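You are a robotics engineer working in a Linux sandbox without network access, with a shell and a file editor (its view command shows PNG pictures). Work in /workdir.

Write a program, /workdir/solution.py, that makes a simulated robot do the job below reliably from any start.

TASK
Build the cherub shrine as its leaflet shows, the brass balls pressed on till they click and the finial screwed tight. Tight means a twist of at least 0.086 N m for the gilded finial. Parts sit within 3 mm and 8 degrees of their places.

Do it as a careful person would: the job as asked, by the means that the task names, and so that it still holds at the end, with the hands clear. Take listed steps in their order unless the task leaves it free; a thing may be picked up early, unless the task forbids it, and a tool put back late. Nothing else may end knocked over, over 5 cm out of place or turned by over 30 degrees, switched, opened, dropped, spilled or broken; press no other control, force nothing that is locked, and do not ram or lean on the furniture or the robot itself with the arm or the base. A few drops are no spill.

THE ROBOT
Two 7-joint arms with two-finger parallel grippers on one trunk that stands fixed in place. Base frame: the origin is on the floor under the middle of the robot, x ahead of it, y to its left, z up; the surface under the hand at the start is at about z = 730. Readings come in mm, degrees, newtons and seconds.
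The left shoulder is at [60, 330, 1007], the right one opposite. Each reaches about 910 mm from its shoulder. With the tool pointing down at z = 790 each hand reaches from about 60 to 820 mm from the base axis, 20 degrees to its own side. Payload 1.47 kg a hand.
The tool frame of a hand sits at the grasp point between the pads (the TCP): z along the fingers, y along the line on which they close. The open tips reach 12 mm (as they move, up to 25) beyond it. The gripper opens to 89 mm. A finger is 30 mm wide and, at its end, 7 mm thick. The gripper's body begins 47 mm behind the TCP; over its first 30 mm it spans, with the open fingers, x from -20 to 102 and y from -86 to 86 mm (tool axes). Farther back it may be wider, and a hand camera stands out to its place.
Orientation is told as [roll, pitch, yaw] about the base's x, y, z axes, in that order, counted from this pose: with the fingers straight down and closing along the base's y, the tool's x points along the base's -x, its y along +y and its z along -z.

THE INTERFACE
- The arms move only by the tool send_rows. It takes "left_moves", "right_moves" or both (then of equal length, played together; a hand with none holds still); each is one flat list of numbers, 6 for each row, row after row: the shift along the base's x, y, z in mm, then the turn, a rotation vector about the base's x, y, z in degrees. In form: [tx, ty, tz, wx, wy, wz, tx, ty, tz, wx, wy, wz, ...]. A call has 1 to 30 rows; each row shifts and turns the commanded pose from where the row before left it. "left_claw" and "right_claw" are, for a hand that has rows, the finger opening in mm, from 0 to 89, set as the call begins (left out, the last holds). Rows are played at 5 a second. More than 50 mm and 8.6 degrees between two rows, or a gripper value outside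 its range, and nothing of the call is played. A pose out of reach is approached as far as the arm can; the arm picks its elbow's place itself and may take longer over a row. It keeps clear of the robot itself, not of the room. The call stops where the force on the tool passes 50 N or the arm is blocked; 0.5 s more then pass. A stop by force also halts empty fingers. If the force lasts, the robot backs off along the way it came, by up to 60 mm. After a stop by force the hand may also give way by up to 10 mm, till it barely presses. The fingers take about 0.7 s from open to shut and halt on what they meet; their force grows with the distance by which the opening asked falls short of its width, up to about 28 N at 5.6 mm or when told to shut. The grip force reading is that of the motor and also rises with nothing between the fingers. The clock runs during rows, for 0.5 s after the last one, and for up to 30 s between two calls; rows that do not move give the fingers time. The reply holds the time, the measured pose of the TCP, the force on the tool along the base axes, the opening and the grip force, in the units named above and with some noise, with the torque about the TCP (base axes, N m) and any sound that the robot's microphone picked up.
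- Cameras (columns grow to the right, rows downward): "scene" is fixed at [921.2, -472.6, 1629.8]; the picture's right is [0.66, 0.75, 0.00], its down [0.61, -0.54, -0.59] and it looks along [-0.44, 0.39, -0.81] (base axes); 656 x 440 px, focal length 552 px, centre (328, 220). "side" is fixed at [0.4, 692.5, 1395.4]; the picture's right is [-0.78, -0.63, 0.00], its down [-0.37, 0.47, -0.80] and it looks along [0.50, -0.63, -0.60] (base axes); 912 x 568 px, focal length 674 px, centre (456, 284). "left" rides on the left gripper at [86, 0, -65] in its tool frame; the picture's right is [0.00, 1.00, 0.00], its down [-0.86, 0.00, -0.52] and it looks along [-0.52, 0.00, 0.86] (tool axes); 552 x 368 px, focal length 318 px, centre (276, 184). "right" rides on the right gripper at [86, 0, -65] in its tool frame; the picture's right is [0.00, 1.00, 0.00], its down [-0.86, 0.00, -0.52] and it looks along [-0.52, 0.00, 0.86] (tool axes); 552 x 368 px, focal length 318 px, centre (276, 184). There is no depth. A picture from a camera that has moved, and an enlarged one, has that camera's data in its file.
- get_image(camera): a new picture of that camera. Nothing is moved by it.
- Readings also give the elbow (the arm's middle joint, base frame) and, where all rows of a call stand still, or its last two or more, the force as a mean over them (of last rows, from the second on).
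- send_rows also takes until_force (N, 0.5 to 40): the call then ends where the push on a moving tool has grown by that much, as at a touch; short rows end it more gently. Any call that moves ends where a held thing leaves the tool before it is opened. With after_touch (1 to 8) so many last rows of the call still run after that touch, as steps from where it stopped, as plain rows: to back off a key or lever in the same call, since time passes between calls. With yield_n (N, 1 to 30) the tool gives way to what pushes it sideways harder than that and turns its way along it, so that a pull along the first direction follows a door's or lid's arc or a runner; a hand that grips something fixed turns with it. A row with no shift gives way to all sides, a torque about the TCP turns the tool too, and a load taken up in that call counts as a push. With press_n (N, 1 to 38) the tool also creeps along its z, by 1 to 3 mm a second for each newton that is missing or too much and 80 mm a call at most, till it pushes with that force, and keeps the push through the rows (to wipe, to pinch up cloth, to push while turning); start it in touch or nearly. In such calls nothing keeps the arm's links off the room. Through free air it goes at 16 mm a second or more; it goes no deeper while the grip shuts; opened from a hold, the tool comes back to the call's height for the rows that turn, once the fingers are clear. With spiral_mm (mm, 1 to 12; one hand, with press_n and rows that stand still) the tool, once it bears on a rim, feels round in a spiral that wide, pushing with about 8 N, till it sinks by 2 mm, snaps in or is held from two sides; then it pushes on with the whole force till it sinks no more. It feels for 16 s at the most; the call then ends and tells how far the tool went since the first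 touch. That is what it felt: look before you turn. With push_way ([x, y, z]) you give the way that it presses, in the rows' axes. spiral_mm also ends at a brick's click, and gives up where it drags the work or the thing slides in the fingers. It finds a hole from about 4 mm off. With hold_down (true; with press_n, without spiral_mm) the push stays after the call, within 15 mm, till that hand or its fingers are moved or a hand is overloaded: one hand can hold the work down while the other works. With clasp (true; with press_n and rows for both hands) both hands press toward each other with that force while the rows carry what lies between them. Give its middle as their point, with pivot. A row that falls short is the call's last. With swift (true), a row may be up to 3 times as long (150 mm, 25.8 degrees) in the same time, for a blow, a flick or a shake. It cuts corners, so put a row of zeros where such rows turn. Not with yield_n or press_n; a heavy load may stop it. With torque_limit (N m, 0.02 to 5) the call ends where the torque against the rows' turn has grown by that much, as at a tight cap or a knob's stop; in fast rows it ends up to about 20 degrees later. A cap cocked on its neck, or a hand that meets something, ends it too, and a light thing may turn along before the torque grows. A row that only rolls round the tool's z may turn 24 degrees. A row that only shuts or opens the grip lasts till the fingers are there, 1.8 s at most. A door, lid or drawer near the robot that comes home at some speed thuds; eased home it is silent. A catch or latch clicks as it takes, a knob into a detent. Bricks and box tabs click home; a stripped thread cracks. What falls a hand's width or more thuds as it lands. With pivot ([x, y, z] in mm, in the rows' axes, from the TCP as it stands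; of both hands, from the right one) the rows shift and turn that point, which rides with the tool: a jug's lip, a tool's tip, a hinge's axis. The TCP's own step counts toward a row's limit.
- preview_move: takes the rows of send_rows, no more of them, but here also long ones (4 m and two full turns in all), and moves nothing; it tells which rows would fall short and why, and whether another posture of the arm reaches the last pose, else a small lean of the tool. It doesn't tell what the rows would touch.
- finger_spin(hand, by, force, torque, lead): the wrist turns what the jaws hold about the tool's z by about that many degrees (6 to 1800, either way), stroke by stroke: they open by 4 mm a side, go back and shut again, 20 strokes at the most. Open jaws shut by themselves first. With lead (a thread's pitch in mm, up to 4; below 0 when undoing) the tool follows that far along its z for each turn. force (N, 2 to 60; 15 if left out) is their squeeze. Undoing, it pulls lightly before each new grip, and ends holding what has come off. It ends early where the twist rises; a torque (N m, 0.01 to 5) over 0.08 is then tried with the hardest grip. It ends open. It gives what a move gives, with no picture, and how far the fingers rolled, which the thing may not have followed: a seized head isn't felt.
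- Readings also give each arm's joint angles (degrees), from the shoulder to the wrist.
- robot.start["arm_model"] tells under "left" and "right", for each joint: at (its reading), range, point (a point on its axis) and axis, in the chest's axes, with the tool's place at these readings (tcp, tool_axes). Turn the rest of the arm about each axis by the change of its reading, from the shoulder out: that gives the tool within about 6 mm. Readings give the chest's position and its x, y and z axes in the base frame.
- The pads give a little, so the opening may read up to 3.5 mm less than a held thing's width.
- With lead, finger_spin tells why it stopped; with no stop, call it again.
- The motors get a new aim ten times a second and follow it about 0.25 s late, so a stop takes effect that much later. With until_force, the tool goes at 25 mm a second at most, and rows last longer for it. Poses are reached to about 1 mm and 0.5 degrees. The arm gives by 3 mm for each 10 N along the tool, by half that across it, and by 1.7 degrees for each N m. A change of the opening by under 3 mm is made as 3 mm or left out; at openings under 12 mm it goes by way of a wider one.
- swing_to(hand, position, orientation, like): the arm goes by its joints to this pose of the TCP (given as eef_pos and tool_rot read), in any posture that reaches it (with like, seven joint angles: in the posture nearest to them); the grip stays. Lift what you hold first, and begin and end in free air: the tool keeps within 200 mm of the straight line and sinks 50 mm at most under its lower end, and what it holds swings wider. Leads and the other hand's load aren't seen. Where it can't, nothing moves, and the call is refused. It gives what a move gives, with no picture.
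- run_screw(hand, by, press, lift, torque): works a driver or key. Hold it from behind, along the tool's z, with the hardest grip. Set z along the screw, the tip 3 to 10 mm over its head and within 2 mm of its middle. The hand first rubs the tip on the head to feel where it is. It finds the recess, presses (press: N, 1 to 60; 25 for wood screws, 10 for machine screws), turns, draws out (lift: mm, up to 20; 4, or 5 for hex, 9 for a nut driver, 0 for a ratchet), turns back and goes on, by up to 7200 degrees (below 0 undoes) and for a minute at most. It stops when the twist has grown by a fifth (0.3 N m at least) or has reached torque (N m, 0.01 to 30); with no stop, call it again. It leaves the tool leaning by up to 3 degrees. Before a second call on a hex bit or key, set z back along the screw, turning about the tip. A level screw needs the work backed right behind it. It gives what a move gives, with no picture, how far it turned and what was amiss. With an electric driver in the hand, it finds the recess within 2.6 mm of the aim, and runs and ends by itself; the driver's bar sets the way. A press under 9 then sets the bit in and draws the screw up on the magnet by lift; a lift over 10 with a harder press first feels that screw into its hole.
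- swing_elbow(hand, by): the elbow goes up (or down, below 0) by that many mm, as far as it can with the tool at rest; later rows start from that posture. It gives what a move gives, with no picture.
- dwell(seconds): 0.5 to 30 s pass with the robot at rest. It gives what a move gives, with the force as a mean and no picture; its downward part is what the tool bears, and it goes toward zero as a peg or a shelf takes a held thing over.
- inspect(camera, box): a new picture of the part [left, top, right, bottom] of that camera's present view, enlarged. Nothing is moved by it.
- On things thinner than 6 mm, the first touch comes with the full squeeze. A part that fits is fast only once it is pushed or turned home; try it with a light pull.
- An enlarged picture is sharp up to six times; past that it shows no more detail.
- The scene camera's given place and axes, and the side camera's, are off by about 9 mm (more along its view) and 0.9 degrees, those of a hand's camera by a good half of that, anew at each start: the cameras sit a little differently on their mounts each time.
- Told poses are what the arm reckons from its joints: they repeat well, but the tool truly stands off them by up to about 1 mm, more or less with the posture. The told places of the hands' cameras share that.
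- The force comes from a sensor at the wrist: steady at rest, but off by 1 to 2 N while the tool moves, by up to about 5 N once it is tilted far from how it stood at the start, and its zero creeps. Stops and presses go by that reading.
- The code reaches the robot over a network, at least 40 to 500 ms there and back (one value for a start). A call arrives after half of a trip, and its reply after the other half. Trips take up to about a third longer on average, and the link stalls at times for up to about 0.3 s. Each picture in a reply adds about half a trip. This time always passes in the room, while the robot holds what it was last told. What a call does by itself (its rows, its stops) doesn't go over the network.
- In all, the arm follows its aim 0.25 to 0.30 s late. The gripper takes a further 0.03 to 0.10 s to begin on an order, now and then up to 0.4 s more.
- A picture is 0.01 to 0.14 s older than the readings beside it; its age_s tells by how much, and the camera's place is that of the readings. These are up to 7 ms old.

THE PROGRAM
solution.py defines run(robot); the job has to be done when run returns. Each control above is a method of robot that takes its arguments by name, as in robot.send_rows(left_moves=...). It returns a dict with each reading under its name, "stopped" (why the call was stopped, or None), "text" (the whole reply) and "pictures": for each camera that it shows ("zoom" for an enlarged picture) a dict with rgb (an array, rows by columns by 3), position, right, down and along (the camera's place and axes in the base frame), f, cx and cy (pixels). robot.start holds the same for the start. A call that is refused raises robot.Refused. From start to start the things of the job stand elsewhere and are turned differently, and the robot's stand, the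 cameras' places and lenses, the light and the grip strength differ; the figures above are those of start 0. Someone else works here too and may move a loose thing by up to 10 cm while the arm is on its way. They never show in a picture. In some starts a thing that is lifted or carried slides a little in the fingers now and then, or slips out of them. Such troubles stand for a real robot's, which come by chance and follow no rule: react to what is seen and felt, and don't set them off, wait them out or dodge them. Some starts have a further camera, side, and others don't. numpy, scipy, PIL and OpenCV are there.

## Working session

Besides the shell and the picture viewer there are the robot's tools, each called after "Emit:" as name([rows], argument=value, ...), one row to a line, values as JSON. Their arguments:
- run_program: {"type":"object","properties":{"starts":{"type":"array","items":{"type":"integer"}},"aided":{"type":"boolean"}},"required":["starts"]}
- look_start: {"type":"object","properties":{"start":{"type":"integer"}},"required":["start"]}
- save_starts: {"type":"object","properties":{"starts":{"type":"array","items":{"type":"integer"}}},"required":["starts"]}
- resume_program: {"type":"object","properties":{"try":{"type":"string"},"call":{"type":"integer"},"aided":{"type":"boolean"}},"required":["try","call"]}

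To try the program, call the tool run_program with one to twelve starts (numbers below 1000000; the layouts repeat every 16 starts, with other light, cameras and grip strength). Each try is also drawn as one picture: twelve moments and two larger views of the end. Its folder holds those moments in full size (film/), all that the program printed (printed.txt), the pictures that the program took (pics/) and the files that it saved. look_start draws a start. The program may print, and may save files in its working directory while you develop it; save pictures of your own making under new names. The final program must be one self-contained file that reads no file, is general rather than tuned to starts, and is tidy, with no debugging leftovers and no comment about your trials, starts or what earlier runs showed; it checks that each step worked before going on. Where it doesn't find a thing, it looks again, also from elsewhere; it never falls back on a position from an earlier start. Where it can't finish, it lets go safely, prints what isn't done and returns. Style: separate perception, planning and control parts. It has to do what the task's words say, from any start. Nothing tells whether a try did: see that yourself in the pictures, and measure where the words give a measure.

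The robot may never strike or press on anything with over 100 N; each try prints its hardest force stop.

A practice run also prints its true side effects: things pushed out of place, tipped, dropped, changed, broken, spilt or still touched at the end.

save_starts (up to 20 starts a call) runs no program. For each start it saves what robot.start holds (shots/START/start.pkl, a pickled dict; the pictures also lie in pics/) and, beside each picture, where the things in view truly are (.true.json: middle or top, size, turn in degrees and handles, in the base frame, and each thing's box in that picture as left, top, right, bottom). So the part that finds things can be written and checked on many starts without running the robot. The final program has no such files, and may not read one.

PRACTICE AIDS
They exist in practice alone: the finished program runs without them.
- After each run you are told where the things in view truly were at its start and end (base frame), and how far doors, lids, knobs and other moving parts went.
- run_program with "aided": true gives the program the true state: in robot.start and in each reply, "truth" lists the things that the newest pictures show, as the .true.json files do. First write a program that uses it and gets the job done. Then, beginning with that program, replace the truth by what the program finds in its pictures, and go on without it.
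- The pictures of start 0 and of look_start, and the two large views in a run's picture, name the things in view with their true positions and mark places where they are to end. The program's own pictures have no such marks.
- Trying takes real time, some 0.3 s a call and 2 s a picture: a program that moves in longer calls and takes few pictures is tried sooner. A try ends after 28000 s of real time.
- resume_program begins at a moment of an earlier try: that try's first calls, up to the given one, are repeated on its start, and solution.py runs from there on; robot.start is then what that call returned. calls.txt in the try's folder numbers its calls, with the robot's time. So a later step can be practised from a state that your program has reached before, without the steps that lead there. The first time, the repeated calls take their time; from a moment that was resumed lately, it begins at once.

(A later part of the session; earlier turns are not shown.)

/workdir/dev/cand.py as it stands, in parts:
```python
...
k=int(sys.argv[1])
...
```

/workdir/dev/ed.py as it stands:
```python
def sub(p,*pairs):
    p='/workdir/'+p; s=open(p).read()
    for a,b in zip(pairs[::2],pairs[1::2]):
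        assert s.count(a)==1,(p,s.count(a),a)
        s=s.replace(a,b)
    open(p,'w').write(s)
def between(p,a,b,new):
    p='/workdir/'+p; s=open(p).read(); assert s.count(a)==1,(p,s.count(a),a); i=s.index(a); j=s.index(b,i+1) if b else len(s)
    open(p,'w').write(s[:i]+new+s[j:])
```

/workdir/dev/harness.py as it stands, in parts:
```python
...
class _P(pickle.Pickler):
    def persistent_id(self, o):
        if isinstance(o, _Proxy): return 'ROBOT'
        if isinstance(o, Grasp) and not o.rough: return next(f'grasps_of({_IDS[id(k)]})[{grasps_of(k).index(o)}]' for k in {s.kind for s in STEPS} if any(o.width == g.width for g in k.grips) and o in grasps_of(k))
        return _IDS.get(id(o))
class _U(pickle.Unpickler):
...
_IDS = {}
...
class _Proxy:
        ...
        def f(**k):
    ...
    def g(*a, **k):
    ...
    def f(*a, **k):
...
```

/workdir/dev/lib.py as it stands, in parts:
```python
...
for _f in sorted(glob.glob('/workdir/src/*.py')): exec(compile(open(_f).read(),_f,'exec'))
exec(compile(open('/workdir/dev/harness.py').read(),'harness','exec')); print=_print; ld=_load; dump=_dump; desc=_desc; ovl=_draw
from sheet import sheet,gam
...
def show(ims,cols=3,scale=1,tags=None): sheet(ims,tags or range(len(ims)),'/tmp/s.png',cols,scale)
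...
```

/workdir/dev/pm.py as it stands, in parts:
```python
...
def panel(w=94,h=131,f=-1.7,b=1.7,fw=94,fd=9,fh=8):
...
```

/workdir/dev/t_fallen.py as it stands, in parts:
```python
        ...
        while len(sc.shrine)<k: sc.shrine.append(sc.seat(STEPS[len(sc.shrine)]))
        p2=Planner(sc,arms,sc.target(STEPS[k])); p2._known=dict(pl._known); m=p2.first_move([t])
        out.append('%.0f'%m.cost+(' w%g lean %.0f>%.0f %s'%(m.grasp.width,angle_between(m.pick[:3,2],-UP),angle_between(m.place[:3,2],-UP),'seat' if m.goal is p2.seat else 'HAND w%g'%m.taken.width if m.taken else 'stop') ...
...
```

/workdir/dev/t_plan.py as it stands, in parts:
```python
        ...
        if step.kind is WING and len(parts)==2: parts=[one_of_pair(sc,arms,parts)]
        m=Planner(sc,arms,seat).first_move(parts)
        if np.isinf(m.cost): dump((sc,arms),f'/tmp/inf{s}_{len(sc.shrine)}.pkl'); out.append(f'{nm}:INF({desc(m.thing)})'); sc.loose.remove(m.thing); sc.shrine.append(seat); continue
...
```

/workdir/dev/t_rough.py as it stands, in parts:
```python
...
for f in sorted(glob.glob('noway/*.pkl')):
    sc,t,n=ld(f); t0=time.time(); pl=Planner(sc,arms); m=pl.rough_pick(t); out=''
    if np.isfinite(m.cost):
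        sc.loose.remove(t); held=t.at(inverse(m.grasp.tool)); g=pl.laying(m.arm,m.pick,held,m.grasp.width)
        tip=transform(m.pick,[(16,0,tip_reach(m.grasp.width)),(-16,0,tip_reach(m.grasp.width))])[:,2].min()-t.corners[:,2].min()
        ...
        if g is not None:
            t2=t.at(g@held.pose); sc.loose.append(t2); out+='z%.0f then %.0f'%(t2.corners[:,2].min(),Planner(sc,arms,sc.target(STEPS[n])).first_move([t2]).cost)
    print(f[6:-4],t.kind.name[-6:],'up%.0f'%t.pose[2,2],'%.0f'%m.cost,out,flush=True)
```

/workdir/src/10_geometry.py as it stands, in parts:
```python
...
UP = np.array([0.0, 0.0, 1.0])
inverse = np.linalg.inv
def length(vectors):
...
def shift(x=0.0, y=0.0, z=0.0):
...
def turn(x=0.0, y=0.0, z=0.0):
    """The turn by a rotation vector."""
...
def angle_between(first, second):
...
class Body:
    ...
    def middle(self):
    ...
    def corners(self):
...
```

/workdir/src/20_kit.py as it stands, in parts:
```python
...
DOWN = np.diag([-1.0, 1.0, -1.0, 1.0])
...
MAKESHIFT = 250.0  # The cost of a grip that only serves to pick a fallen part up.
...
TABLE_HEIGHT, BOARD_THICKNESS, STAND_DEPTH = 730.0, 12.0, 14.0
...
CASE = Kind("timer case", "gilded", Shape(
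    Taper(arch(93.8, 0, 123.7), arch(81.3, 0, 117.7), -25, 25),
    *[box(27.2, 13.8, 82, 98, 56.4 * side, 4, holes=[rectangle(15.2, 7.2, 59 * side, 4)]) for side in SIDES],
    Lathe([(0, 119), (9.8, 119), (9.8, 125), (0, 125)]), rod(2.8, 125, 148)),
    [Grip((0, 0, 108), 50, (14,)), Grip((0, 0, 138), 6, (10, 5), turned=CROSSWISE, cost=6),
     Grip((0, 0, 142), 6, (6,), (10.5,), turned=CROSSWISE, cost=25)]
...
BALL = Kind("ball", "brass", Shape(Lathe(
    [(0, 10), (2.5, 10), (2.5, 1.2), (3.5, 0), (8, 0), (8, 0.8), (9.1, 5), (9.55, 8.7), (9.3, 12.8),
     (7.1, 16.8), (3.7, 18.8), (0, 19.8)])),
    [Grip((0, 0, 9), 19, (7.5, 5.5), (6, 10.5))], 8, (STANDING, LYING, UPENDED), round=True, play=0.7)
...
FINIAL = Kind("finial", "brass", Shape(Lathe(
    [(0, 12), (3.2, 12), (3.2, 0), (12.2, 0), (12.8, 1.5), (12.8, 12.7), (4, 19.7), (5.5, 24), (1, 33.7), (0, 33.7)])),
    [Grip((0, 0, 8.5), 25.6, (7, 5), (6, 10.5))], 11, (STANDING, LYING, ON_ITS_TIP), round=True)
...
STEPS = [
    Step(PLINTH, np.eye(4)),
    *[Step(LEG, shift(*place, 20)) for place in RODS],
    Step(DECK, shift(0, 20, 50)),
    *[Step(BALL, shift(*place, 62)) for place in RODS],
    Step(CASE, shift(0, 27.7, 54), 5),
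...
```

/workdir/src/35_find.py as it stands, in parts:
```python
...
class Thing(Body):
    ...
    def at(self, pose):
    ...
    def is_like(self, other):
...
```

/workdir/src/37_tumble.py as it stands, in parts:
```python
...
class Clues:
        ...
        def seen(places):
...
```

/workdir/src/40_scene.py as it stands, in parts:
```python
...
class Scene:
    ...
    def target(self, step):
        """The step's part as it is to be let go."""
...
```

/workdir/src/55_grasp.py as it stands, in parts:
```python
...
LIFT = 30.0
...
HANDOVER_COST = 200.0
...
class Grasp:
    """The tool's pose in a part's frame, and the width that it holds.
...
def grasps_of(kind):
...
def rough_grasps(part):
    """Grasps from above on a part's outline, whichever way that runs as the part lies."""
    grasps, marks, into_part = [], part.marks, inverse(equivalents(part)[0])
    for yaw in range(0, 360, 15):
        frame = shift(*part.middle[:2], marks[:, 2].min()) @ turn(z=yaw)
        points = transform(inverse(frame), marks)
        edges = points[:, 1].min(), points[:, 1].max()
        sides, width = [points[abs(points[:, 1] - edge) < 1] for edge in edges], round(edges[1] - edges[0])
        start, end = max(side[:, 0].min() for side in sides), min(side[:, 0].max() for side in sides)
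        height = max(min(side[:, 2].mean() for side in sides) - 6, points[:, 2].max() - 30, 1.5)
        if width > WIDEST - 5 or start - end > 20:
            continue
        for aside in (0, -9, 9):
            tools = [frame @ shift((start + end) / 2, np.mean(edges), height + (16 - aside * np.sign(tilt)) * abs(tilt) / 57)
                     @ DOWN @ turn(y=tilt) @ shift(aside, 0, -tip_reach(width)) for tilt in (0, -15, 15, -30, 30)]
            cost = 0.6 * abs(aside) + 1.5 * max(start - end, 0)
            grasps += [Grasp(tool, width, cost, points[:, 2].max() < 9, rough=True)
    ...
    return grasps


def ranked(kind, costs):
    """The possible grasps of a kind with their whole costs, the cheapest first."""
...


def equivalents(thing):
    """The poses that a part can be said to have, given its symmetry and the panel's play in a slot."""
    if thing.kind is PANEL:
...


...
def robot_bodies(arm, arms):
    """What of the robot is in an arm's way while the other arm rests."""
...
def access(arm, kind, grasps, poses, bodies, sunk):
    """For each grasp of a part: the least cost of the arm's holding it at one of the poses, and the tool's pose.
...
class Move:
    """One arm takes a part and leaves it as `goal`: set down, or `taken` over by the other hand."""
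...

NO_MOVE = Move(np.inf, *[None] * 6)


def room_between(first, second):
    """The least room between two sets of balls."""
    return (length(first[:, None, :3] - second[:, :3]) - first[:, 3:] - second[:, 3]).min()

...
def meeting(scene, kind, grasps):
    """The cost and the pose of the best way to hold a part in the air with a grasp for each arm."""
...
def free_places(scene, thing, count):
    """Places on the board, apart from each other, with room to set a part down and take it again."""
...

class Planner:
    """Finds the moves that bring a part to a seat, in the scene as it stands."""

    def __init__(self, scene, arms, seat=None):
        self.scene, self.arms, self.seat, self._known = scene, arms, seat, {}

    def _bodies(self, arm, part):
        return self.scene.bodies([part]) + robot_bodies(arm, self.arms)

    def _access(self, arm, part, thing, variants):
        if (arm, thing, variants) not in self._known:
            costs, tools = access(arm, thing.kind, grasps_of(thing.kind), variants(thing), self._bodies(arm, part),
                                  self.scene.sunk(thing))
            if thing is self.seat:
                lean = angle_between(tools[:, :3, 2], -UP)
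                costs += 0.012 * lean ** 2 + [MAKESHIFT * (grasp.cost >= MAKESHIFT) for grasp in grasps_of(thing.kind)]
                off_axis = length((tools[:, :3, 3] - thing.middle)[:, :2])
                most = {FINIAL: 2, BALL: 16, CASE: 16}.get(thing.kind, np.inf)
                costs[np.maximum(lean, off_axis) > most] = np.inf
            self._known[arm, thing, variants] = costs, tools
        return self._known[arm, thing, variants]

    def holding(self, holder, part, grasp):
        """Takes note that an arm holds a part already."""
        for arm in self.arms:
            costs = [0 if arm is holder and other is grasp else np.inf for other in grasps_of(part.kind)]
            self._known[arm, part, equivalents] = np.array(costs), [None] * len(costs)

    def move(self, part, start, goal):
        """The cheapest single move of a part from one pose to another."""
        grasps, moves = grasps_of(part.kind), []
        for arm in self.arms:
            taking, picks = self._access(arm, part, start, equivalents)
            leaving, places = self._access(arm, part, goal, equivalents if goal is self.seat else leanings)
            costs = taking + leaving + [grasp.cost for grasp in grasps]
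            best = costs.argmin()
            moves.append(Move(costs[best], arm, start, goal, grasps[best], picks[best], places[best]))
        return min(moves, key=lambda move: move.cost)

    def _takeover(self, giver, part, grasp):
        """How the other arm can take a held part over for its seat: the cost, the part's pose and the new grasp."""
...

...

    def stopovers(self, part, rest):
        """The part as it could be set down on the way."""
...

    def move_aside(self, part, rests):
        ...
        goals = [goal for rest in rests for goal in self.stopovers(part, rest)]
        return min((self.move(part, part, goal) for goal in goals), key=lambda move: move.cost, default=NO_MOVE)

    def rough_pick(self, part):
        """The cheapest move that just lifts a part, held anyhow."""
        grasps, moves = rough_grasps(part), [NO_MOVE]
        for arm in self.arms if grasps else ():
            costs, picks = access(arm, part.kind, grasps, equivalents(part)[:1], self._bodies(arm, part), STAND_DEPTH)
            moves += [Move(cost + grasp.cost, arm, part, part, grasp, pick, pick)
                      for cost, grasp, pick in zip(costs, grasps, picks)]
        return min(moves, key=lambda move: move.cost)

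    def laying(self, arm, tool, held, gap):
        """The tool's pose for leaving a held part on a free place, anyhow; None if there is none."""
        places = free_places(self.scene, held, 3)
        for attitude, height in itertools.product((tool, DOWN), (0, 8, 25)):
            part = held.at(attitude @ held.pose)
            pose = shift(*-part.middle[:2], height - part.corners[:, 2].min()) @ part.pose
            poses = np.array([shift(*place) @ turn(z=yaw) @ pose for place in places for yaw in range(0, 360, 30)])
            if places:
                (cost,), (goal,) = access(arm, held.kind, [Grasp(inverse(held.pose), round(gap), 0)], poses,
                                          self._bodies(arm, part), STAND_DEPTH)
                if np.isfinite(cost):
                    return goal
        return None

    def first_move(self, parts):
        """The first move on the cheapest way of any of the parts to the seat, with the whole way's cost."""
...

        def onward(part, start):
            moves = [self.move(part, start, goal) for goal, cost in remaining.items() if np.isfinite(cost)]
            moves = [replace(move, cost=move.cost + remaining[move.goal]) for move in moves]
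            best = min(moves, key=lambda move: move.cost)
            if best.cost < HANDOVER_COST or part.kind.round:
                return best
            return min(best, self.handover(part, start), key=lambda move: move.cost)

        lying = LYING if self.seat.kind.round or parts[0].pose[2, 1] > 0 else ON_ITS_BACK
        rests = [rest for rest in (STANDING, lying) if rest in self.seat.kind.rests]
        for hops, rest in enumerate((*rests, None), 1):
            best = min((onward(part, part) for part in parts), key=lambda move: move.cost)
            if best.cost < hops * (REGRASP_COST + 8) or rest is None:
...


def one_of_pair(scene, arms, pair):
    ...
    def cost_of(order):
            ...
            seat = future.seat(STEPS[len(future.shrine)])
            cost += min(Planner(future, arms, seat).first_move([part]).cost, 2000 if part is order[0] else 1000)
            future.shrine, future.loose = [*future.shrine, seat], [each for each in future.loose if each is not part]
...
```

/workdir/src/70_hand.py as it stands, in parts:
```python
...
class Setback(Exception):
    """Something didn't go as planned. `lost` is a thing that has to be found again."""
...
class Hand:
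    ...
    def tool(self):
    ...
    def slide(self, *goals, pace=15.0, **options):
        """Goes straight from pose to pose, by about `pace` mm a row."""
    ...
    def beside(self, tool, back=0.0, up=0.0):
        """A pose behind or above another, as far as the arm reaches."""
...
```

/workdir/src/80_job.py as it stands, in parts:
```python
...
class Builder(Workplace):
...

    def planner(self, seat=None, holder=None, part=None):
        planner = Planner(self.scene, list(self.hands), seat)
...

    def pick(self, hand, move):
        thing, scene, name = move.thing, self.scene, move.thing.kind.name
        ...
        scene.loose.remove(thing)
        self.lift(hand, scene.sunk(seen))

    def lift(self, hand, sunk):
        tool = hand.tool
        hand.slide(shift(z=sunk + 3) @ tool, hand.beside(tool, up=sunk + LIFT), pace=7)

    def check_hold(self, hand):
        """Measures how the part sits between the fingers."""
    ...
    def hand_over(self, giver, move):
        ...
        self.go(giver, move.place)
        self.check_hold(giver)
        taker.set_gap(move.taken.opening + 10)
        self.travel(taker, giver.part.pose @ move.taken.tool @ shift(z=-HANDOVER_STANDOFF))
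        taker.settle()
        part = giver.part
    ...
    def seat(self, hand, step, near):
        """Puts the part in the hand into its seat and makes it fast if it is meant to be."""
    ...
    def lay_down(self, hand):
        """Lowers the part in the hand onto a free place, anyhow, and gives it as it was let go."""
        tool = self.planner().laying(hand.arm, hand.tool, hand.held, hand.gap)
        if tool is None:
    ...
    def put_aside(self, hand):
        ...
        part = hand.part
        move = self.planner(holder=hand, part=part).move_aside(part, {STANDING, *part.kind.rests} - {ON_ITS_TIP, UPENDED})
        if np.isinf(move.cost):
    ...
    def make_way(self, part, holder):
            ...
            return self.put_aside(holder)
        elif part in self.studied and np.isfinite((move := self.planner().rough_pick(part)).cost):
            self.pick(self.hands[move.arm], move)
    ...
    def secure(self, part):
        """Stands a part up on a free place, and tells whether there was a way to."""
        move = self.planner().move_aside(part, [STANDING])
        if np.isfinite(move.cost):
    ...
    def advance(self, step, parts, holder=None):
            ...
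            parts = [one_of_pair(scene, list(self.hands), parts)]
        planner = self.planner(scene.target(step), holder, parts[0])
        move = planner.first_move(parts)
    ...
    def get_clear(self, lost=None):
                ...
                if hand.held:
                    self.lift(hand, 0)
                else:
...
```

```bash
cd /workdir/dev; cat > /tmp/x.py <<'E'
from ed import *
sub('src/55_grasp.py','start - end > 20:','start - end > 32:')
between('src/55_grasp.py','    def laying(','    def first_move(','''    def laying(self, arm, tool, held, gap):
        """The tool's pose for leaving a held part on another free place, anyhow; None if there is none."""
        places = [place for place in free_places(self.scene, held, 4) if length(place[:2] - tool[:2, 3]) > 50]
        spots = np.array([shift(*place) @ turn(z=yaw) for place in places for yaw in range(0, 360, 30)])
        grasps = [Grasp(inverse(held.pose), round(gap), 0)]
        for attitude, height in itertools.product((tool, DOWN), (0, 8, 25)) if places else ():
            part = held.at(attitude @ held.pose)
            poses = spots @ shift(*-part.middle[:2], height - part.corners[:, 2].min()) @ part.pose
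            costs, tools = access(arm, held.kind, grasps, poses, self._bodies(arm, part), STAND_DEPTH)
            if np.isfinite(costs[0]):
                return tools[0]
        return None

''')
E
python3 - < /tmp/x.py; cd ..; dev/lg.py 046_start23 1008 1062 -w 200 | cut -c1-230
```

```text
1008 t1593/1904 r swing_to -> [577.5 -280.7 889.4] [20.9 -9.3 154.2] F[-0.3 -1.3 -0.6] g84.8
1010 t1596/1905 r rows {moves: 2x0 claw: 50} -> [577.5 -280.7 889.7] [20.9 -9.2 154.2] F[-0.2 -1.2 -0.3] g49.6
1012 t1597/1907 r swing_to -> [558.3 -350.5 892.3] [10.6 -12.8 122] F[0.2 -1.4 0.4] g49.6
1014 t1600/1908 r rows {moves: 2x0 claw: 15} -> [558.3 -350.9 892.3] [10.6 -12.8 122.1] F[0.3 -0.5 0.3] g14.7
CK 1015 stock
 FIT 1015_186_is_gone_panel sup 0.74 ext 1560 moved [-0.33 -0.01 -0.32 0.35 -0.51 -0.21]
STOCK 0.3s {'medallion': -1} cherub panel [496, -318, 777] up0.5 s0.59
CK 1015 do cherub panel
MOVE right cherub panel [496, -318, 777] up0.5 s0.59 -> [ 430 0 1080] cost 492.5 w 85 lean 7 37.0
1016 t1605/1914 r swing_to -> [462.2 -315.7 884.2] [0.3 -7.4 176.4] F[0.4 -0.6 0] g14.7
1018 t1608/1916 r rows {moves: 2x0 claw: 89} -> [462.5 -316 884.1] [0.3 -7.5 176.2] F[0.4 -0.5 -0.1] g88.8
 FIT 1019_187_pick_panel sup 0.93 ext 245 moved [ 1 0.07 0.4 0.03 -0.34 -0.04]
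1020 t1609/1917 r rows {moves: 2x[-1.9 0 -19.5 0.3 -0.4 0.1]} -> [461.2 -316.5 865] [-0.2 -7.2 176.2] F[0.5 -0.5 -0.1] g88.8
1021 t1613/1920 r rows {until_force: 6 moves: 15x[-6.8 0.9 -50 -0.2 0 0.1]} -> [454.4 -316.2 814.9] [-0.2 -7.2 176.8] F[0.2 -0.6 -0.1] g88.8
1022 t1614/1924 r rows {moves: 2x0 claw: 0} -> [454.4 -315.5 815] [0 -7.1 176.6] F[0.3 -0.6 -0.2] g0.0
>> Step 11: the fingers missed the cherub panel.
CK 1022 recover
1023 t1616/1925 r rows {moves: 2x0 claw: 8} -> [454.4 -315.5 815] [0 -7.1 176.6] F[0.4 -0.4 -0.2] g8.0
1024 t1618/1927 r rows {moves: 6x[8.6 -0.5 69.5 0 0 0]} -> [462.4 -316 884.2] [0 -7.1 176.7] F[0.5 -0.7 -0.6] g8.0
1025 t1619/1928 r swing_to -> [456.3 -318.8 1109.8] [0.1 31.1 -179.9] F[0.5 -0.2 -1.6] g8.0
1027 t1622/1930 r rows {moves: 2x0 claw: 85} -> [456.3 -318.8 1110.2] [0 31.1 -179.8] F[0.5 -0.1 -1.6] g84.8
 TRUE cherub panel [ 491 -264 751] -104 86 3
1029 t1625/1932 r swing_to -> [461.3 -172 1076.3] [26.5 13.4 -139.6] F[-0.1 -0.7 -1.6] g84.8
1031 t1627/1934 r rows {moves: 2x0 claw: 50} -> [461.6 -173.3 1076.1] [26.5 13.4 -139.6] F[0.3 -0.6 -1.6] g50.0
1033 t1630/1936 r swing_to -> [581 -417.5 1085.5] [-7.5 2.1 147.8] F[0.2 -0.1 -0.6] g50.0
1035 t1634/1938 r rows {moves: 2x0 claw: 15} -> [580.9 -418 1085.5] [-7.5 2.1 147.8] F[0.5 -0.2 -0.7] g14.7
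CK 1036 stock
 FIT 1036_188_is_gone_wing sup 0.67 ext 668 moved [ 1.87 -0.94 -0.01 -0.03 1.86 0.95]
 FIT 1036_189_is_gone_wing sup 0.60 ext 636 moved [-0.4 0.62 -0.17 0.12 0.53 0.35]
 FIT 1036_190_is_gone_candle sup 0.51 ext 395 moved [-0.79 0.01 -0.05 -0.42 4.26 0.17]
 FIT 1036_191_is_gone_cup sup 0.41 ext 652 moved [-0.03 0.15 -0.29 0 -0 1.45]
STOCK 2.4s {} wing [490, -221, 775] up1 s0.62; wing [560, -221, 775] up1 s0.69; candle [438, -454, 737] up0 s0.65; cup [541, -451, 742] up1 s0.59; medallion [491, -341, 763] up1 s0.61; cherub panel [4
1037 t1638/1943 r swing_to -> [501.5 -243.6 925.1] [7.8 17.9 153.1] F[0.1 -0.5 -1.5] g14.7
1040 t1643/1946 r swing_to -> [382.7 -298.3 886.5] [38.1 3.4 -47.8] F[1.2 0.5 -0.1] g14.7
1043 t1646/1949 r swing_to -> [425.4 -470.7 913.5] [23.5 27.2 -180] F[0.3 -0.8 -1.9] g14.7
1044 t1649/1950 r swing_to -> [511 -360.1 896.2] [20.9 -9.2 64.6] F[0.7 -0.4 0.7] g14.7
CK 1046 fallen
>> fallen r20 cherub panel [491, -264, 754] up0.1 s0.61
 FIT 1046_192_fallen_panel sup 0.61 ext 0 moved [0 0 0 0 0 0]
CK 1046 do cherub panel
MOVE left cherub panel [491, -264, 754] up0.1 s0.61 -> [ 430 0 1080] cost 483.9 w 85 lean 4 45.0
1047 t1660/1966 r swing_to -> [284.8 -424.7 1129.8] [0.1 -0.1 179.8] F[0.5 -0.7 -0.9] g14.7
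1048 t1664/1968 l swing_to -> [398.5 -186.7 1000.2] [2.9 3.6 165.8] F[-0.2 -0.6 -0.3] g60.5
1049 t1665/1969 l swing_to -> [437.3 -245.1 840.2] [2.7 3.4 165.8] F[-0.3 -0.7 -0.1] g60.5
1051 t1669/1971 l rows {moves: 2x0 claw: 89} -> [437 -246.3 840.7] [2.8 3.4 165.8] F[-0.3 -0.5 -0.2] g88.4
 FIT 1052_193_pick_panel sup 0.82 ext 226 moved [ 0.95 -0.16 -1.4 -0.38 0.25 0.08]
1053 t1670/1972 l rows {moves: 2x[1.9 -0.5 -21.6 -0.4 0.3 0.1]} -> [438.4 -246.8 818.9] [3.3 3.2 165.9] F[-0.1 -0.8 0] g88.4
1054 t1673/1974 l rows {until_force: 6 moves: 14x[2.5 -3.4 -49.7 0.1 -0.1 0]} -> [441.1 -249.5 769.2] [3.2 3.2 165.9] F[-0.1 -0.8 0.1] g88.4
1055 t1675/1979 l rows {moves: 2x0 claw: 0} -> [441.3 -249.6 769.3] [3.2 3.4 165.9] F[-0.4 -0.8 1.4] g86.1
1056 t1677/1986 l rows {moves: 7x[0 0 44 0 0 0]} -> [440.5 -249.7 813.4] [3.3 3.1 165.9] F[-0.3 -1 -1.2] g85.7
>> Step 11: the left arm has no clear way.
CK 1056 recover
1057 t1680/1994 l rows {moves: 5x[0 0 30 0 0 0]} -> [441.1 -249.5 843.6] [3.2 3.2 165.9] F[-0.4 -0.6 -1.2] g85.3
CK 1057 do cherub panel
1058 t1683/2000 l swing_to -> [455.8 -128.1 1042.1] [14.6 -15.5 -157.9] F[0 -0.3 -0.5] g85.3
1059 t1684/2003 l swing_to -> [409.4 -18.5 1128.4] [16 -40.8 -126.8] F[-0.3 -0.6 -0.8] g85.3 heard: thud, thud
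 TRUE cherub panel [ 424 -15 1073] -27 23 4
 TRUE resin wing [ 631 -172 733] 54 90 3
 FIT 1061_194_fit_held_panel sup 0.17 ext 238 moved [-5.94 -0.54 5.1 0.23 -5.7 -0.15]
 FIT 1061_195_fit_held_panel sup 0.61 ext 250 moved [ -8.06 -0.44 13.53 0.51 -15.74 -0.71]
 FIT 1061_196_fit_held_panel sup 0.79 ext 252 moved [ -6.59 -0.08 14.82 0.11 -19.61 0.32]
 FIT 1061_197_fit_held_panel sup 0.85 ext 254 moved [ 0.76 0.04 0.23 -0.01 -1.18 0.1 ]
1062 t1687/2006 r rows {moves: 2x0 claw: 24} -> [285.3 -425 1129.9] [0.1 -0.1 179.9] F[0.1 -0.5 -0.5] g23.9
```

```bash
cd /workdir; dev/lg.py 046_start23 1062 1085 -w 200 | cut -c1-230; cd dev; cat > /tmp/x.py <<'E'
from lib import *
fs=sorted(glob.glob('/workdir/runs/046_start23/fits/10[5-8]*panel.png'))[:12]
show([cv2.imread(f)[...,::-1] for f in fs],4,.7,[f.split('/')[-1][:18] for f in fs])
E
python3 - < /tmp/x.py
```

```text
1062 t1687/2006 r rows {moves: 2x0 claw: 24} -> [285.3 -425 1129.9] [0.1 -0.1 179.9] F[0.1 -0.5 -0.5] g23.9
1063 t1690/2008 r swing_to -> [362 -50.2 1251.1] [20.1 -12.3 -26.6] F[0.8 -0.2 -0.5] g23.9
 FIT 1066_198_hand_over_panel sup 0.71 ext 450 moved [ 0.01 -0.65 -0.48 -0.29 0.4 -0.8 ]
1067 t1693/2012 r rows {moves: 5x[20.4 13.6 -54.9 -0.3 0.4 -0.9]} -> [383 -37.7 1195.4] [19.3 -12.2 -27.5] F[0.6 0.1 -0.5] g23.9
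1068 t1696/2015 r rows {until_force: 6 moves: 15x[16.8 10.8 -45.9 0.2 0 0.2]} -> [392.2 -30.9 1173.1] [20.3 -12.3 -27] F[0.5 -0.2 -0.1] g23.9 T[0.06 0.07 0] stopped in row 11 (right hand): TOUCH (hand
>> Step 11: the right hand was held up.
CK 1068 recover
CK 1068 do cherub panel
1069 t1700/2020 r swing_to -> [244.8 -300.8 1150.8] [11.5 2.5 -102.4] F[0.5 -0.3 -0.7] g23.9
1070 t1701/2021 r swing_to -> [285.1 -425.4 1129.8] [-0.2 0 -180] F[0.4 -0.1 -0.3] g23.9
1071 t1702/2022 l swing_to -> [409.4 -18.7 1128.4] [15.7 -40.9 -126.8] F[0 -0.3 -0.5] g85.3
 FIT 1073_199_fit_held_panel sup 0.85 ext 254 moved [ 0.01 0.01 0.21 0.01 -0.25 0 ]
 FIT 1073_200_fit_held_panel sup 0.85 ext 254 moved [ 0.01 0.01 0.21 0.01 -0.26 0 ]
 FIT 1073_201_fit_held_panel sup 0.85 ext 254 moved [-0.06 0.01 0.2 0.02 -0.15 0.01]
 FIT 1073_202_fit_held_panel sup 0.85 ext 254 moved [-0.02 0 -0 0.02 0.03 0.01]
1074 t1706/2026 r swing_to -> [363.7 -49.4 1251.2] [19.5 -12.2 -26.8] F[0.7 0.2 -0.7] g23.9
 FIT 1077_203_hand_over_panel sup 0.71 ext 482 moved [-0.01 -0.47 -0.47 -0.33 0.46 -0.91]
1078 t1710/2030 r rows {moves: 5x[20.6 13 -55.9 -0.4 0.7 -0.8]} -> [384.7 -37.1 1195.1] [18.6 -11.5 -27.2] F[0.3 0.3 -0.6] g23.9
1079 t1712/2032 r rows {until_force: 6 moves: 14x[15.5 10.3 -45.7 0.2 -0.5 -0.2]} -> [391.9 -31.6 1173.7] [19.8 -11.7 -27.7] F[0.2 -0.4 0] g23.9 T[0.1 0.03 0.01] stopped in row 9 (right hand): TOUCH (
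>> Step 11: the right hand was held up.
CK 1079 recover
CK 1079 do cherub panel
1080 t1716/2037 r swing_to -> [244.3 -301.5 1152.4] [11.1 2.5 -102.9] F[0 -0.5 -1.2] g23.9
1081 t1718/2039 r swing_to -> [285.5 -425.8 1129.7] [-0.1 -0.2 179.8] F[0.2 -0.2 -0.3] g23.9
1082 t1718/2040 l swing_to -> [408.9 -18.9 1128.3] [16.1 -41 -127.2] F[0.1 -0.2 -0.9] g85.3
 FIT 1084_204_fit_held_panel sup 0.84 ext 255 moved [-0.01 -0.01 0.23 0.01 -0.27 -0 ]
 FIT 1084_205_fit_held_panel sup 0.84 ext 255 moved [-0.01 -0.01 0.23 0.01 -0.27 -0 ]
 FIT 1084_206_fit_held_panel sup 0.85 ext 254 moved [-0.07 -0.01 0.21 0.02 -0.16 -0 ]
 FIT 1084_207_fit_held_panel sup 0.84 ext 255 moved [-0.05 0 -0.01 0.02 0.08 0 ]
1085 t1723/2044 r swing_to -> [363.4 -48.3 1250.9] [19.3 -12.3 -26.8] F[0.6 -0.5 -0.7] g23.9
```

View /tmp/s.png

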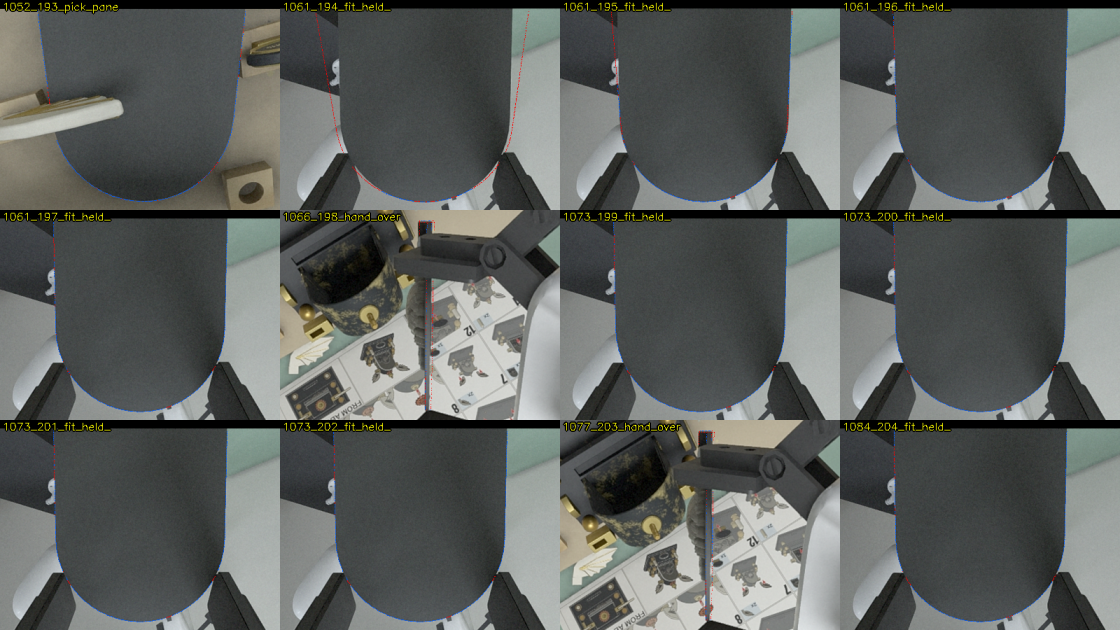

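```bash
cd /workdir/dev; cat > /tmp/x.py <<'E'
from ed import *
between('src/55_grasp.py','def ranked(','def equivalents(','''def ranked(grasps, costs):
    """The possible grasps with their whole costs, the cheapest first."""
    pairs = [(cost + grasp.cost, grasp) for cost, grasp in zip(costs, grasps) if np.isfinite(cost)]
    return sorted(pairs, key=lambda pair: pair[0])


''')
between('src/55_grasp.py','class Planner:','    def stopovers(','''class Planner:
    """Finds the moves that bring a part of a kind to a seat, in the scene as it stands."""

    def __init__(self, scene, arms, kind, seat=None):
        self.scene, self.arms, self.kind, self.seat = scene, arms, kind, seat
        self.grasps, self._known = grasps_of(kind), {}

    def holding(self, holder, part, grasp):
        """Takes note that an arm holds a part already."""
        self.grasps = [*self.grasps, grasp]
        for arm in self.arms:
            costs = np.full(len(self.grasps), np.inf)
            costs[-1] = 0 if arm is holder and not grasp.rough else np.inf
            self._known[arm, part, equivalents] = costs, [None] * len(costs)

    def _bodies(self, arm, part):
        return self.scene.bodies([part]) + robot_bodies(arm, self.arms)

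    def _access(self, arm, part, thing, variants):
        if (arm, thing, variants) not in self._known:
            bodies, sunk = self._bodies(arm, part), self.scene.sunk(thing)
            costs, tools = access(arm, self.kind, self.grasps, variants(thing), bodies, sunk)
            if thing is self.seat:
                lean = angle_between(tools[:, :3, 2], -UP)
                costs += 0.012 * lean ** 2 + [MAKESHIFT * (grasp.cost >= MAKESHIFT) for grasp in self.grasps]
                off_axis = length((tools[:, :3, 3] - thing.middle)[:, :2])
                most = {FINIAL: 2, BALL: 16, CASE: 16}.get(self.kind, np.inf)
                costs[np.maximum(lean, off_axis) > most] = np.inf
            self._known[arm, thing, variants] = costs, tools
        return self._known[arm, thing, variants]

    def move(self, part, start, goal):
        """The cheapest single move of a part from one pose to another."""
        moves = []
        for arm in self.arms:
            taking, picks = self._access(arm, part, start, equivalents)
            leaving, places = self._access(arm, part, goal, equivalents if goal is self.seat else leanings)
            costs = taking + leaving + [grasp.cost for grasp in self.grasps]
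            best = costs.argmin()
            moves.append(Move(costs[best], arm, start, goal, self.grasps[best], picks[best], places[best]))
        return cheapest(moves)

    def _takeover(self, giver, part, grasp):
        """How the other arm can take a held part over for its seat: the cost, the part's pose and the new grasp."""
        if (giver, grasp) not in self._known:
            taker = next(arm for arm in self.arms if arm is not giver)
            options = [(np.inf, None, None)]
            for seating, taken in ranked(self.grasps, self._access(taker, part, self.seat, equivalents)[0])[:24]:
                if seating < min(option[0] for option in options) - 8:
                    cost, pose = meeting(self.scene, self.kind, {giver: grasp, taker: taken})
                    options.append((seating + cost, pose, taken))
            self._known[giver, grasp] = min(options, key=lambda option: option[0])
        return self._known[giver, grasp]

    def handover(self, part, start):
        """The cheapest move of a part from a pose into the hand that is to seat it."""
        best = NO_MOVE
        for arm in self.arms:
            costs, picks = self._access(arm, part, start, equivalents)
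            for taking, grasp in ranked(self.grasps, costs):
                if HANDOVER_COST + taking < best.cost - 20:
                    cost, pose, taken = self._takeover(arm, part, grasp)
                    if HANDOVER_COST + taking + cost < best.cost:
                        best = Move(HANDOVER_COST + taking + cost, arm, start, part.at(pose), grasp,
                                    picks[self.grasps.index(grasp)], pose @ grasp.tool, taken)
        return best

''')
sub('src/55_grasp.py','''NO_MOVE = Move(np.inf, *[None] * 6)
''','''NO_MOVE = Move(np.inf, *[None] * 6)


def cheapest(moves):
    return min(moves, key=lambda move: move.cost, default=NO_MOVE)
''','''        return min((self.move(part, part, goal) for goal in goals), key=lambda move: move.cost, default=NO_MOVE)
''','''        return cheapest(self.move(part, part, goal) for goal in goals)
''','grasps, moves = rough_grasps(part), [NO_MOVE]','grasps, moves = rough_grasps(part), []',
'''                      for cost, grasp, pick in zip(costs, grasps, picks)]
        return min(moves, key=lambda move: move.cost)''','''                      for cost, grasp, pick in zip(costs, grasps, picks)]
        return cheapest(moves)''','''            moves = [replace(move, cost=move.cost + remaining[move.goal]) for move in moves]
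            best = min(moves, key=lambda move: move.cost)
''','''            best = cheapest(replace(move, cost=move.cost + remaining[move.goal]) for move in moves)
''','return min(best, self.handover(part, start), key=lambda move: move.cost)','return cheapest([best, self.handover(part, start)])',
'best = min((onward(part, part) for part in parts), key=lambda move: move.cost)','best = cheapest(onward(part, part) for part in parts)',
'LYING if self.seat.kind.round or','LYING if self.kind.round or','if rest in self.seat.kind.rests]','if rest in self.kind.rests]',
'Planner(future, arms, seat)','Planner(future, arms, seat.kind, seat)',
'''    def laying(self, arm, tool, held, gap):
        """The tool's pose for leaving a held part on another free place, anyhow; None if there is none."""
        places = [place for place in free_places(self.scene, held, 4) if length(place[:2] - tool[:2, 3]) > 50]
''','''    def laying(self, arm, tool, held):
        """The tool's pose for leaving the held part on another free place, anyhow; None if there is none."""
        places = [place for place in free_places(self.scene, held, 4) if length(place[:2] - tool[:2, 3]) > 50]
''','''        grasps = [Grasp(inverse(held.pose), round(gap), 0)]
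''','','access(arm, held.kind, grasps, poses,','access(arm, self.kind, self.grasps[-1:], poses,','access(arm, part.kind, grasps, equivalents(part)[:1]','access(arm, self.kind, grasps, equivalents(part)[:1]')
between('src/80_job.py','    def planner(','    def pick(','''    def planner(self, part, holder=None, seat=None):
        planner = Planner(self.scene, list(self.hands), part.kind, seat)
        if holder:
            planner.holding(holder.arm, part, replace(holder.grasp, tool=inverse(holder.held.pose)))
        return planner

''')
sub('src/80_job.py','self.planner().laying(hand.arm, hand.tool, hand.held, hand.gap)','self.planner(hand.part, hand).laying(hand.arm, hand.tool, hand.held)',
'self.planner(holder=hand, part=part)','self.planner(part, hand)','self.planner().rough_pick(part)','self.planner(part).rough_pick(part)',
'self.planner().move_aside','self.planner(part).move_aside','self.planner(scene.target(step), holder, parts[0])','self.planner(parts[0], holder, scene.target(step))',
'''        self.lift(hand, scene.sunk(seen))
''','''        dangling = move.grasp.rough or move.grasp.cost >= MAKESHIFT
        self.lift(hand, scene.sunk(seen), further=dangling * seen.shape.radius)
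''','''    def lift(self, hand, sunk):
        tool = hand.tool
        hand.slide(shift(z=sunk + 3) @ tool, hand.beside(tool, up=sunk + LIFT), pace=7)''','''    def lift(self, hand, sunk=0, further=0):
        tool = hand.tool
        hand.slide(shift(z=sunk + 3) @ tool, hand.beside(tool, up=sunk + LIFT + further), pace=7)''','self.lift(hand, 0)','self.lift(hand)',
'''        self.check_hold(giver)
        taker.set_gap''','''        self.check_hold(giver)
        if not giver.part.is_like(move.goal):
            raise Setback(f"the {giver.held.kind.name} has turned in the fingers")
        taker.set_gap''')
sub('dev/harness.py',"if isinstance(o, Grasp) and not o.rough: return next(f'grasps_of({_IDS[id(k)]})[{grasps_of(k).index(o)}]' for k in {s.kind for s in STEPS} if any(o.width == g.width for g in k.grips) and o in grasps_of(k))\n        ","")
for f in 't_noway t_fallen t_plan t_rough'.split():
    p=f'/workdir/dev/{f}.py'; s=open(p).read()
    s=s.replace('Planner(sc,arms,sc.target(STEPS[n]))','Planner(sc,arms,STEPS[n].kind,sc.target(STEPS[n]))').replace('Planner(sc,arms)','Planner(sc,arms,t.kind)').replace('Planner(sc,arms,sc.target(STEPS[k]))','Planner(sc,arms,t.kind,sc.target(STEPS[k]))').replace('Planner(sc,arms,seat)','Planner(sc,arms,seat.kind,seat)').replace('g=pl.laying(m.arm,m.pick,held,m.grasp.width)','pl.holding(m.arm,t,m.grasp); g=pl.laying(m.arm,m.pick,held)')
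    open(p,'w').write(s)
E
python3 - < /tmp/x.py; (python3 t_fallen.py > /tmp/tf.txt 2>&1 &) ; python3 t_rough.py | grep -E "wing|cog|Error|line"; sleep 100; cat /tmp/tf.txt | cut -c1-190
```

```text
1_112 wing up0 inf 
1_113 cog up-1 8 w38 gc0 lean15 tip5.0 z742 then 294
1_33 cog up-1 3 w38 gc0 lean30 tip5.4 z742 then inf
1_51 wing up0 38 w45 gc34 lean30 tip1.9 z742 then 466
2_111 wing up0 11 w41 gc11 lean0 tip1.5 z742 then 466
2_12 wing up0 21 w40 gc18 lean0 tip1.5 z742 then 467
2_71 wing up0 49 w48 gc46 lean30 tip2.2 z741 then 467
16_2 cherub panel [444, -363, 820] up1.0 s0.58 face 90 widths {10, 3, 85} ['0 w3 lean 0>0 seat'] 0s
17_1 medallion [473, -251, 765] up-1.0 s0.58 face 88 widths {35.8, 7.8, 56} ['470 w7.8 lean 4>78 HAND w56'] 20s
17_3 wing [537, -181, 746] up-0.0 s0.55 face 180 widths {38.5} ['744 w38.5 lean 0>0 stop', '744 w38.5 lean 0>0 stop'] 8s
17_5 candle [423, 106, 749] up-0.0 s0.75 face 5 widths {14} ['34 w14 lean 53>38 seat', '34 w14 lean 53>38 seat'] 19s
17_7 timer case [218, 61, 727] up1.0 s0.55 face 90 widths {50, 6} ['0 w50 lean 4>0 seat'] 0s
18_0 wing [401, -207, 755] up0.7 s0.70 face 90 widths {5.8, 5.6} ['8 w5.6 lean 48>0 seat', '8 w5.6 lean 48>0 seat'] 0s
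18_1 medallion [506, -646, 734] up-0.1 s0.54 face 177 widths {56, 35.8, 43.3} ['464 w43.3 lean 3>40 HAND w56'] 14s
18_3 wing [411, -693, 733] up0.0 s0.60 face 180 widths {38.5, 14} ['468 w14 lean 0>48 HAND w5.6', '466 w14 lean 0>48 HAND w5.6'] 7s
18_4 cog [498, 89, 748] up1.0 s0.73 face 90 widths {16} ['0 w16 lean 0>0 seat'] 1s
18_5 candle [457, -1, 765] up0.7 s0.72 face 41 widths {14} ['26 w14 lean 19>30 seat', '26 w14 lean 19>30 seat'] 1s
18_6 deck [433, 47, 769] up1.0 s0.72 face 105 widths {8, 84} ['11 w84 lean 16>7 seat'] 0s
20_4 cog [447, -9, 736] up1.0 s0.66 face 90 widths {16} ['0 w16 lean 0>0 seat'] 1s
22_0 wing [408, -158, 766] up-0.8 s0.61 face 90 widths {5.8, 5.6, 14} ['463 w5.8 lean 2>67 HAND w5.6', '463 w5.8 lean 2>67 HAND w5.6'] 13s
22_1 medallion [449, -260, 745] up-0.0 s0.57 face 178 widths set() ['inf'] 6s
22_4 cog [546, 134, 747] up1.0 s0.61 face 90 widths {16} ['46 w16 lean 45>45 stop'] 8s
22_6 deck [468, 45, 777] up1.0 s0.67 face 90 widths {8, 84} ['2 w84 lean 15>0 seat'] 0s
23_0 wing [395, -121, 755] up0.7 s0.64 face 89 widths {5.8} ['511 w5.8 lean 25>22 seat', '511 w5.8 lean 25>23 seat'] 11s
23_1 medallion [478, -478, 734] up-0.0 s0.51 face 178 widths {35.8, 43.3} ['474 w35.8 lean 2>48 HAND w56'] 9s
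23_4 cog [357, -24, 748] up-1.0 s0.52 face 90 widths {37} ['inf'] 12s
23_6 deck [503, 74, 797] up0.9 s0.67 face 90 widths {8, 84} ['3 w84 lean 31>0 seat'] 0s
25_0 wing [496, 109, 765] up0.0 s0.60 face 180 widths {38.5, 14} ['466 w14 lean 0>47 HAND w5.6', '468 w14 lean 0>47 HAND w5.6'] 8s
25_2 cherub panel [460, -271, 750] up-0.1 s0.67 face 15 widths {8} ['455 w8 lean 5>45 HAND w3'] 0s
25_3 wing [524, 546, 733] up-0.0 s0.51 face 0 widths {38.5, 14} ['466 w14 lean 0>43 HAND w5.6', '468 w14 lean 0>43 HAND w5.6'] 8s
25_4 cog [483, 245, 749] up-1.0 s0.65 face 99 widths {37} ['297 w37 lean 62>51 stop'] 12s
25_5 candle [542, -137, 750] up-0.0 s0.69 face 114 widths {14} ['82 w14 lean 22>23 stop', '82 w14 lean 22>23 stop'] 26s
25_6 deck [490, 243, 791] up0.9 s0.75 face 90 widths {8, 84} ['3 w84 lean 26>0 seat'] 0s
28_1 medallion [308, -413, 734] up-0.0 s0.51 face 177 widths {56, 35.8, 43.3} ['466 w35.8 lean 12>66 HAND w56'] 16s
28_3 wing [519, 176, 745] up0.0 s0.54 face 180 widths {14} ['466 w14 lean 0>47 HAND w5.6', '466 w14 lean 0>47 HAND w5.6'] 9s
28_4 cog [496, -15, 748] up-1.0 s0.65 face 90 widths {37} ['296 w37 lean 60>58 stop'] 8s
28_5 candle [418, -93, 749] up-0.0 s0.76 face 46 widths {14} ['41 w14 lean 45>45 seat', '41 w14 lean 45>45 seat'] 10s
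28_6 deck [338, 228, 749] up-1.0 s0.42 face 97 widths {84} ['231 w84 lean 17>83 HAND w84'] 1s
28_7 timer case [406, 345, 774] up0.0 s0.55 face 175 widths {16} ['78 w16 lean 5>0 stop'] 1s
68_2 cherub panel [627, 47, 787] up0.6 s0.63 face 35 widths {8} ['458 w8 lean 35>40 HAND w3'] 1s
```

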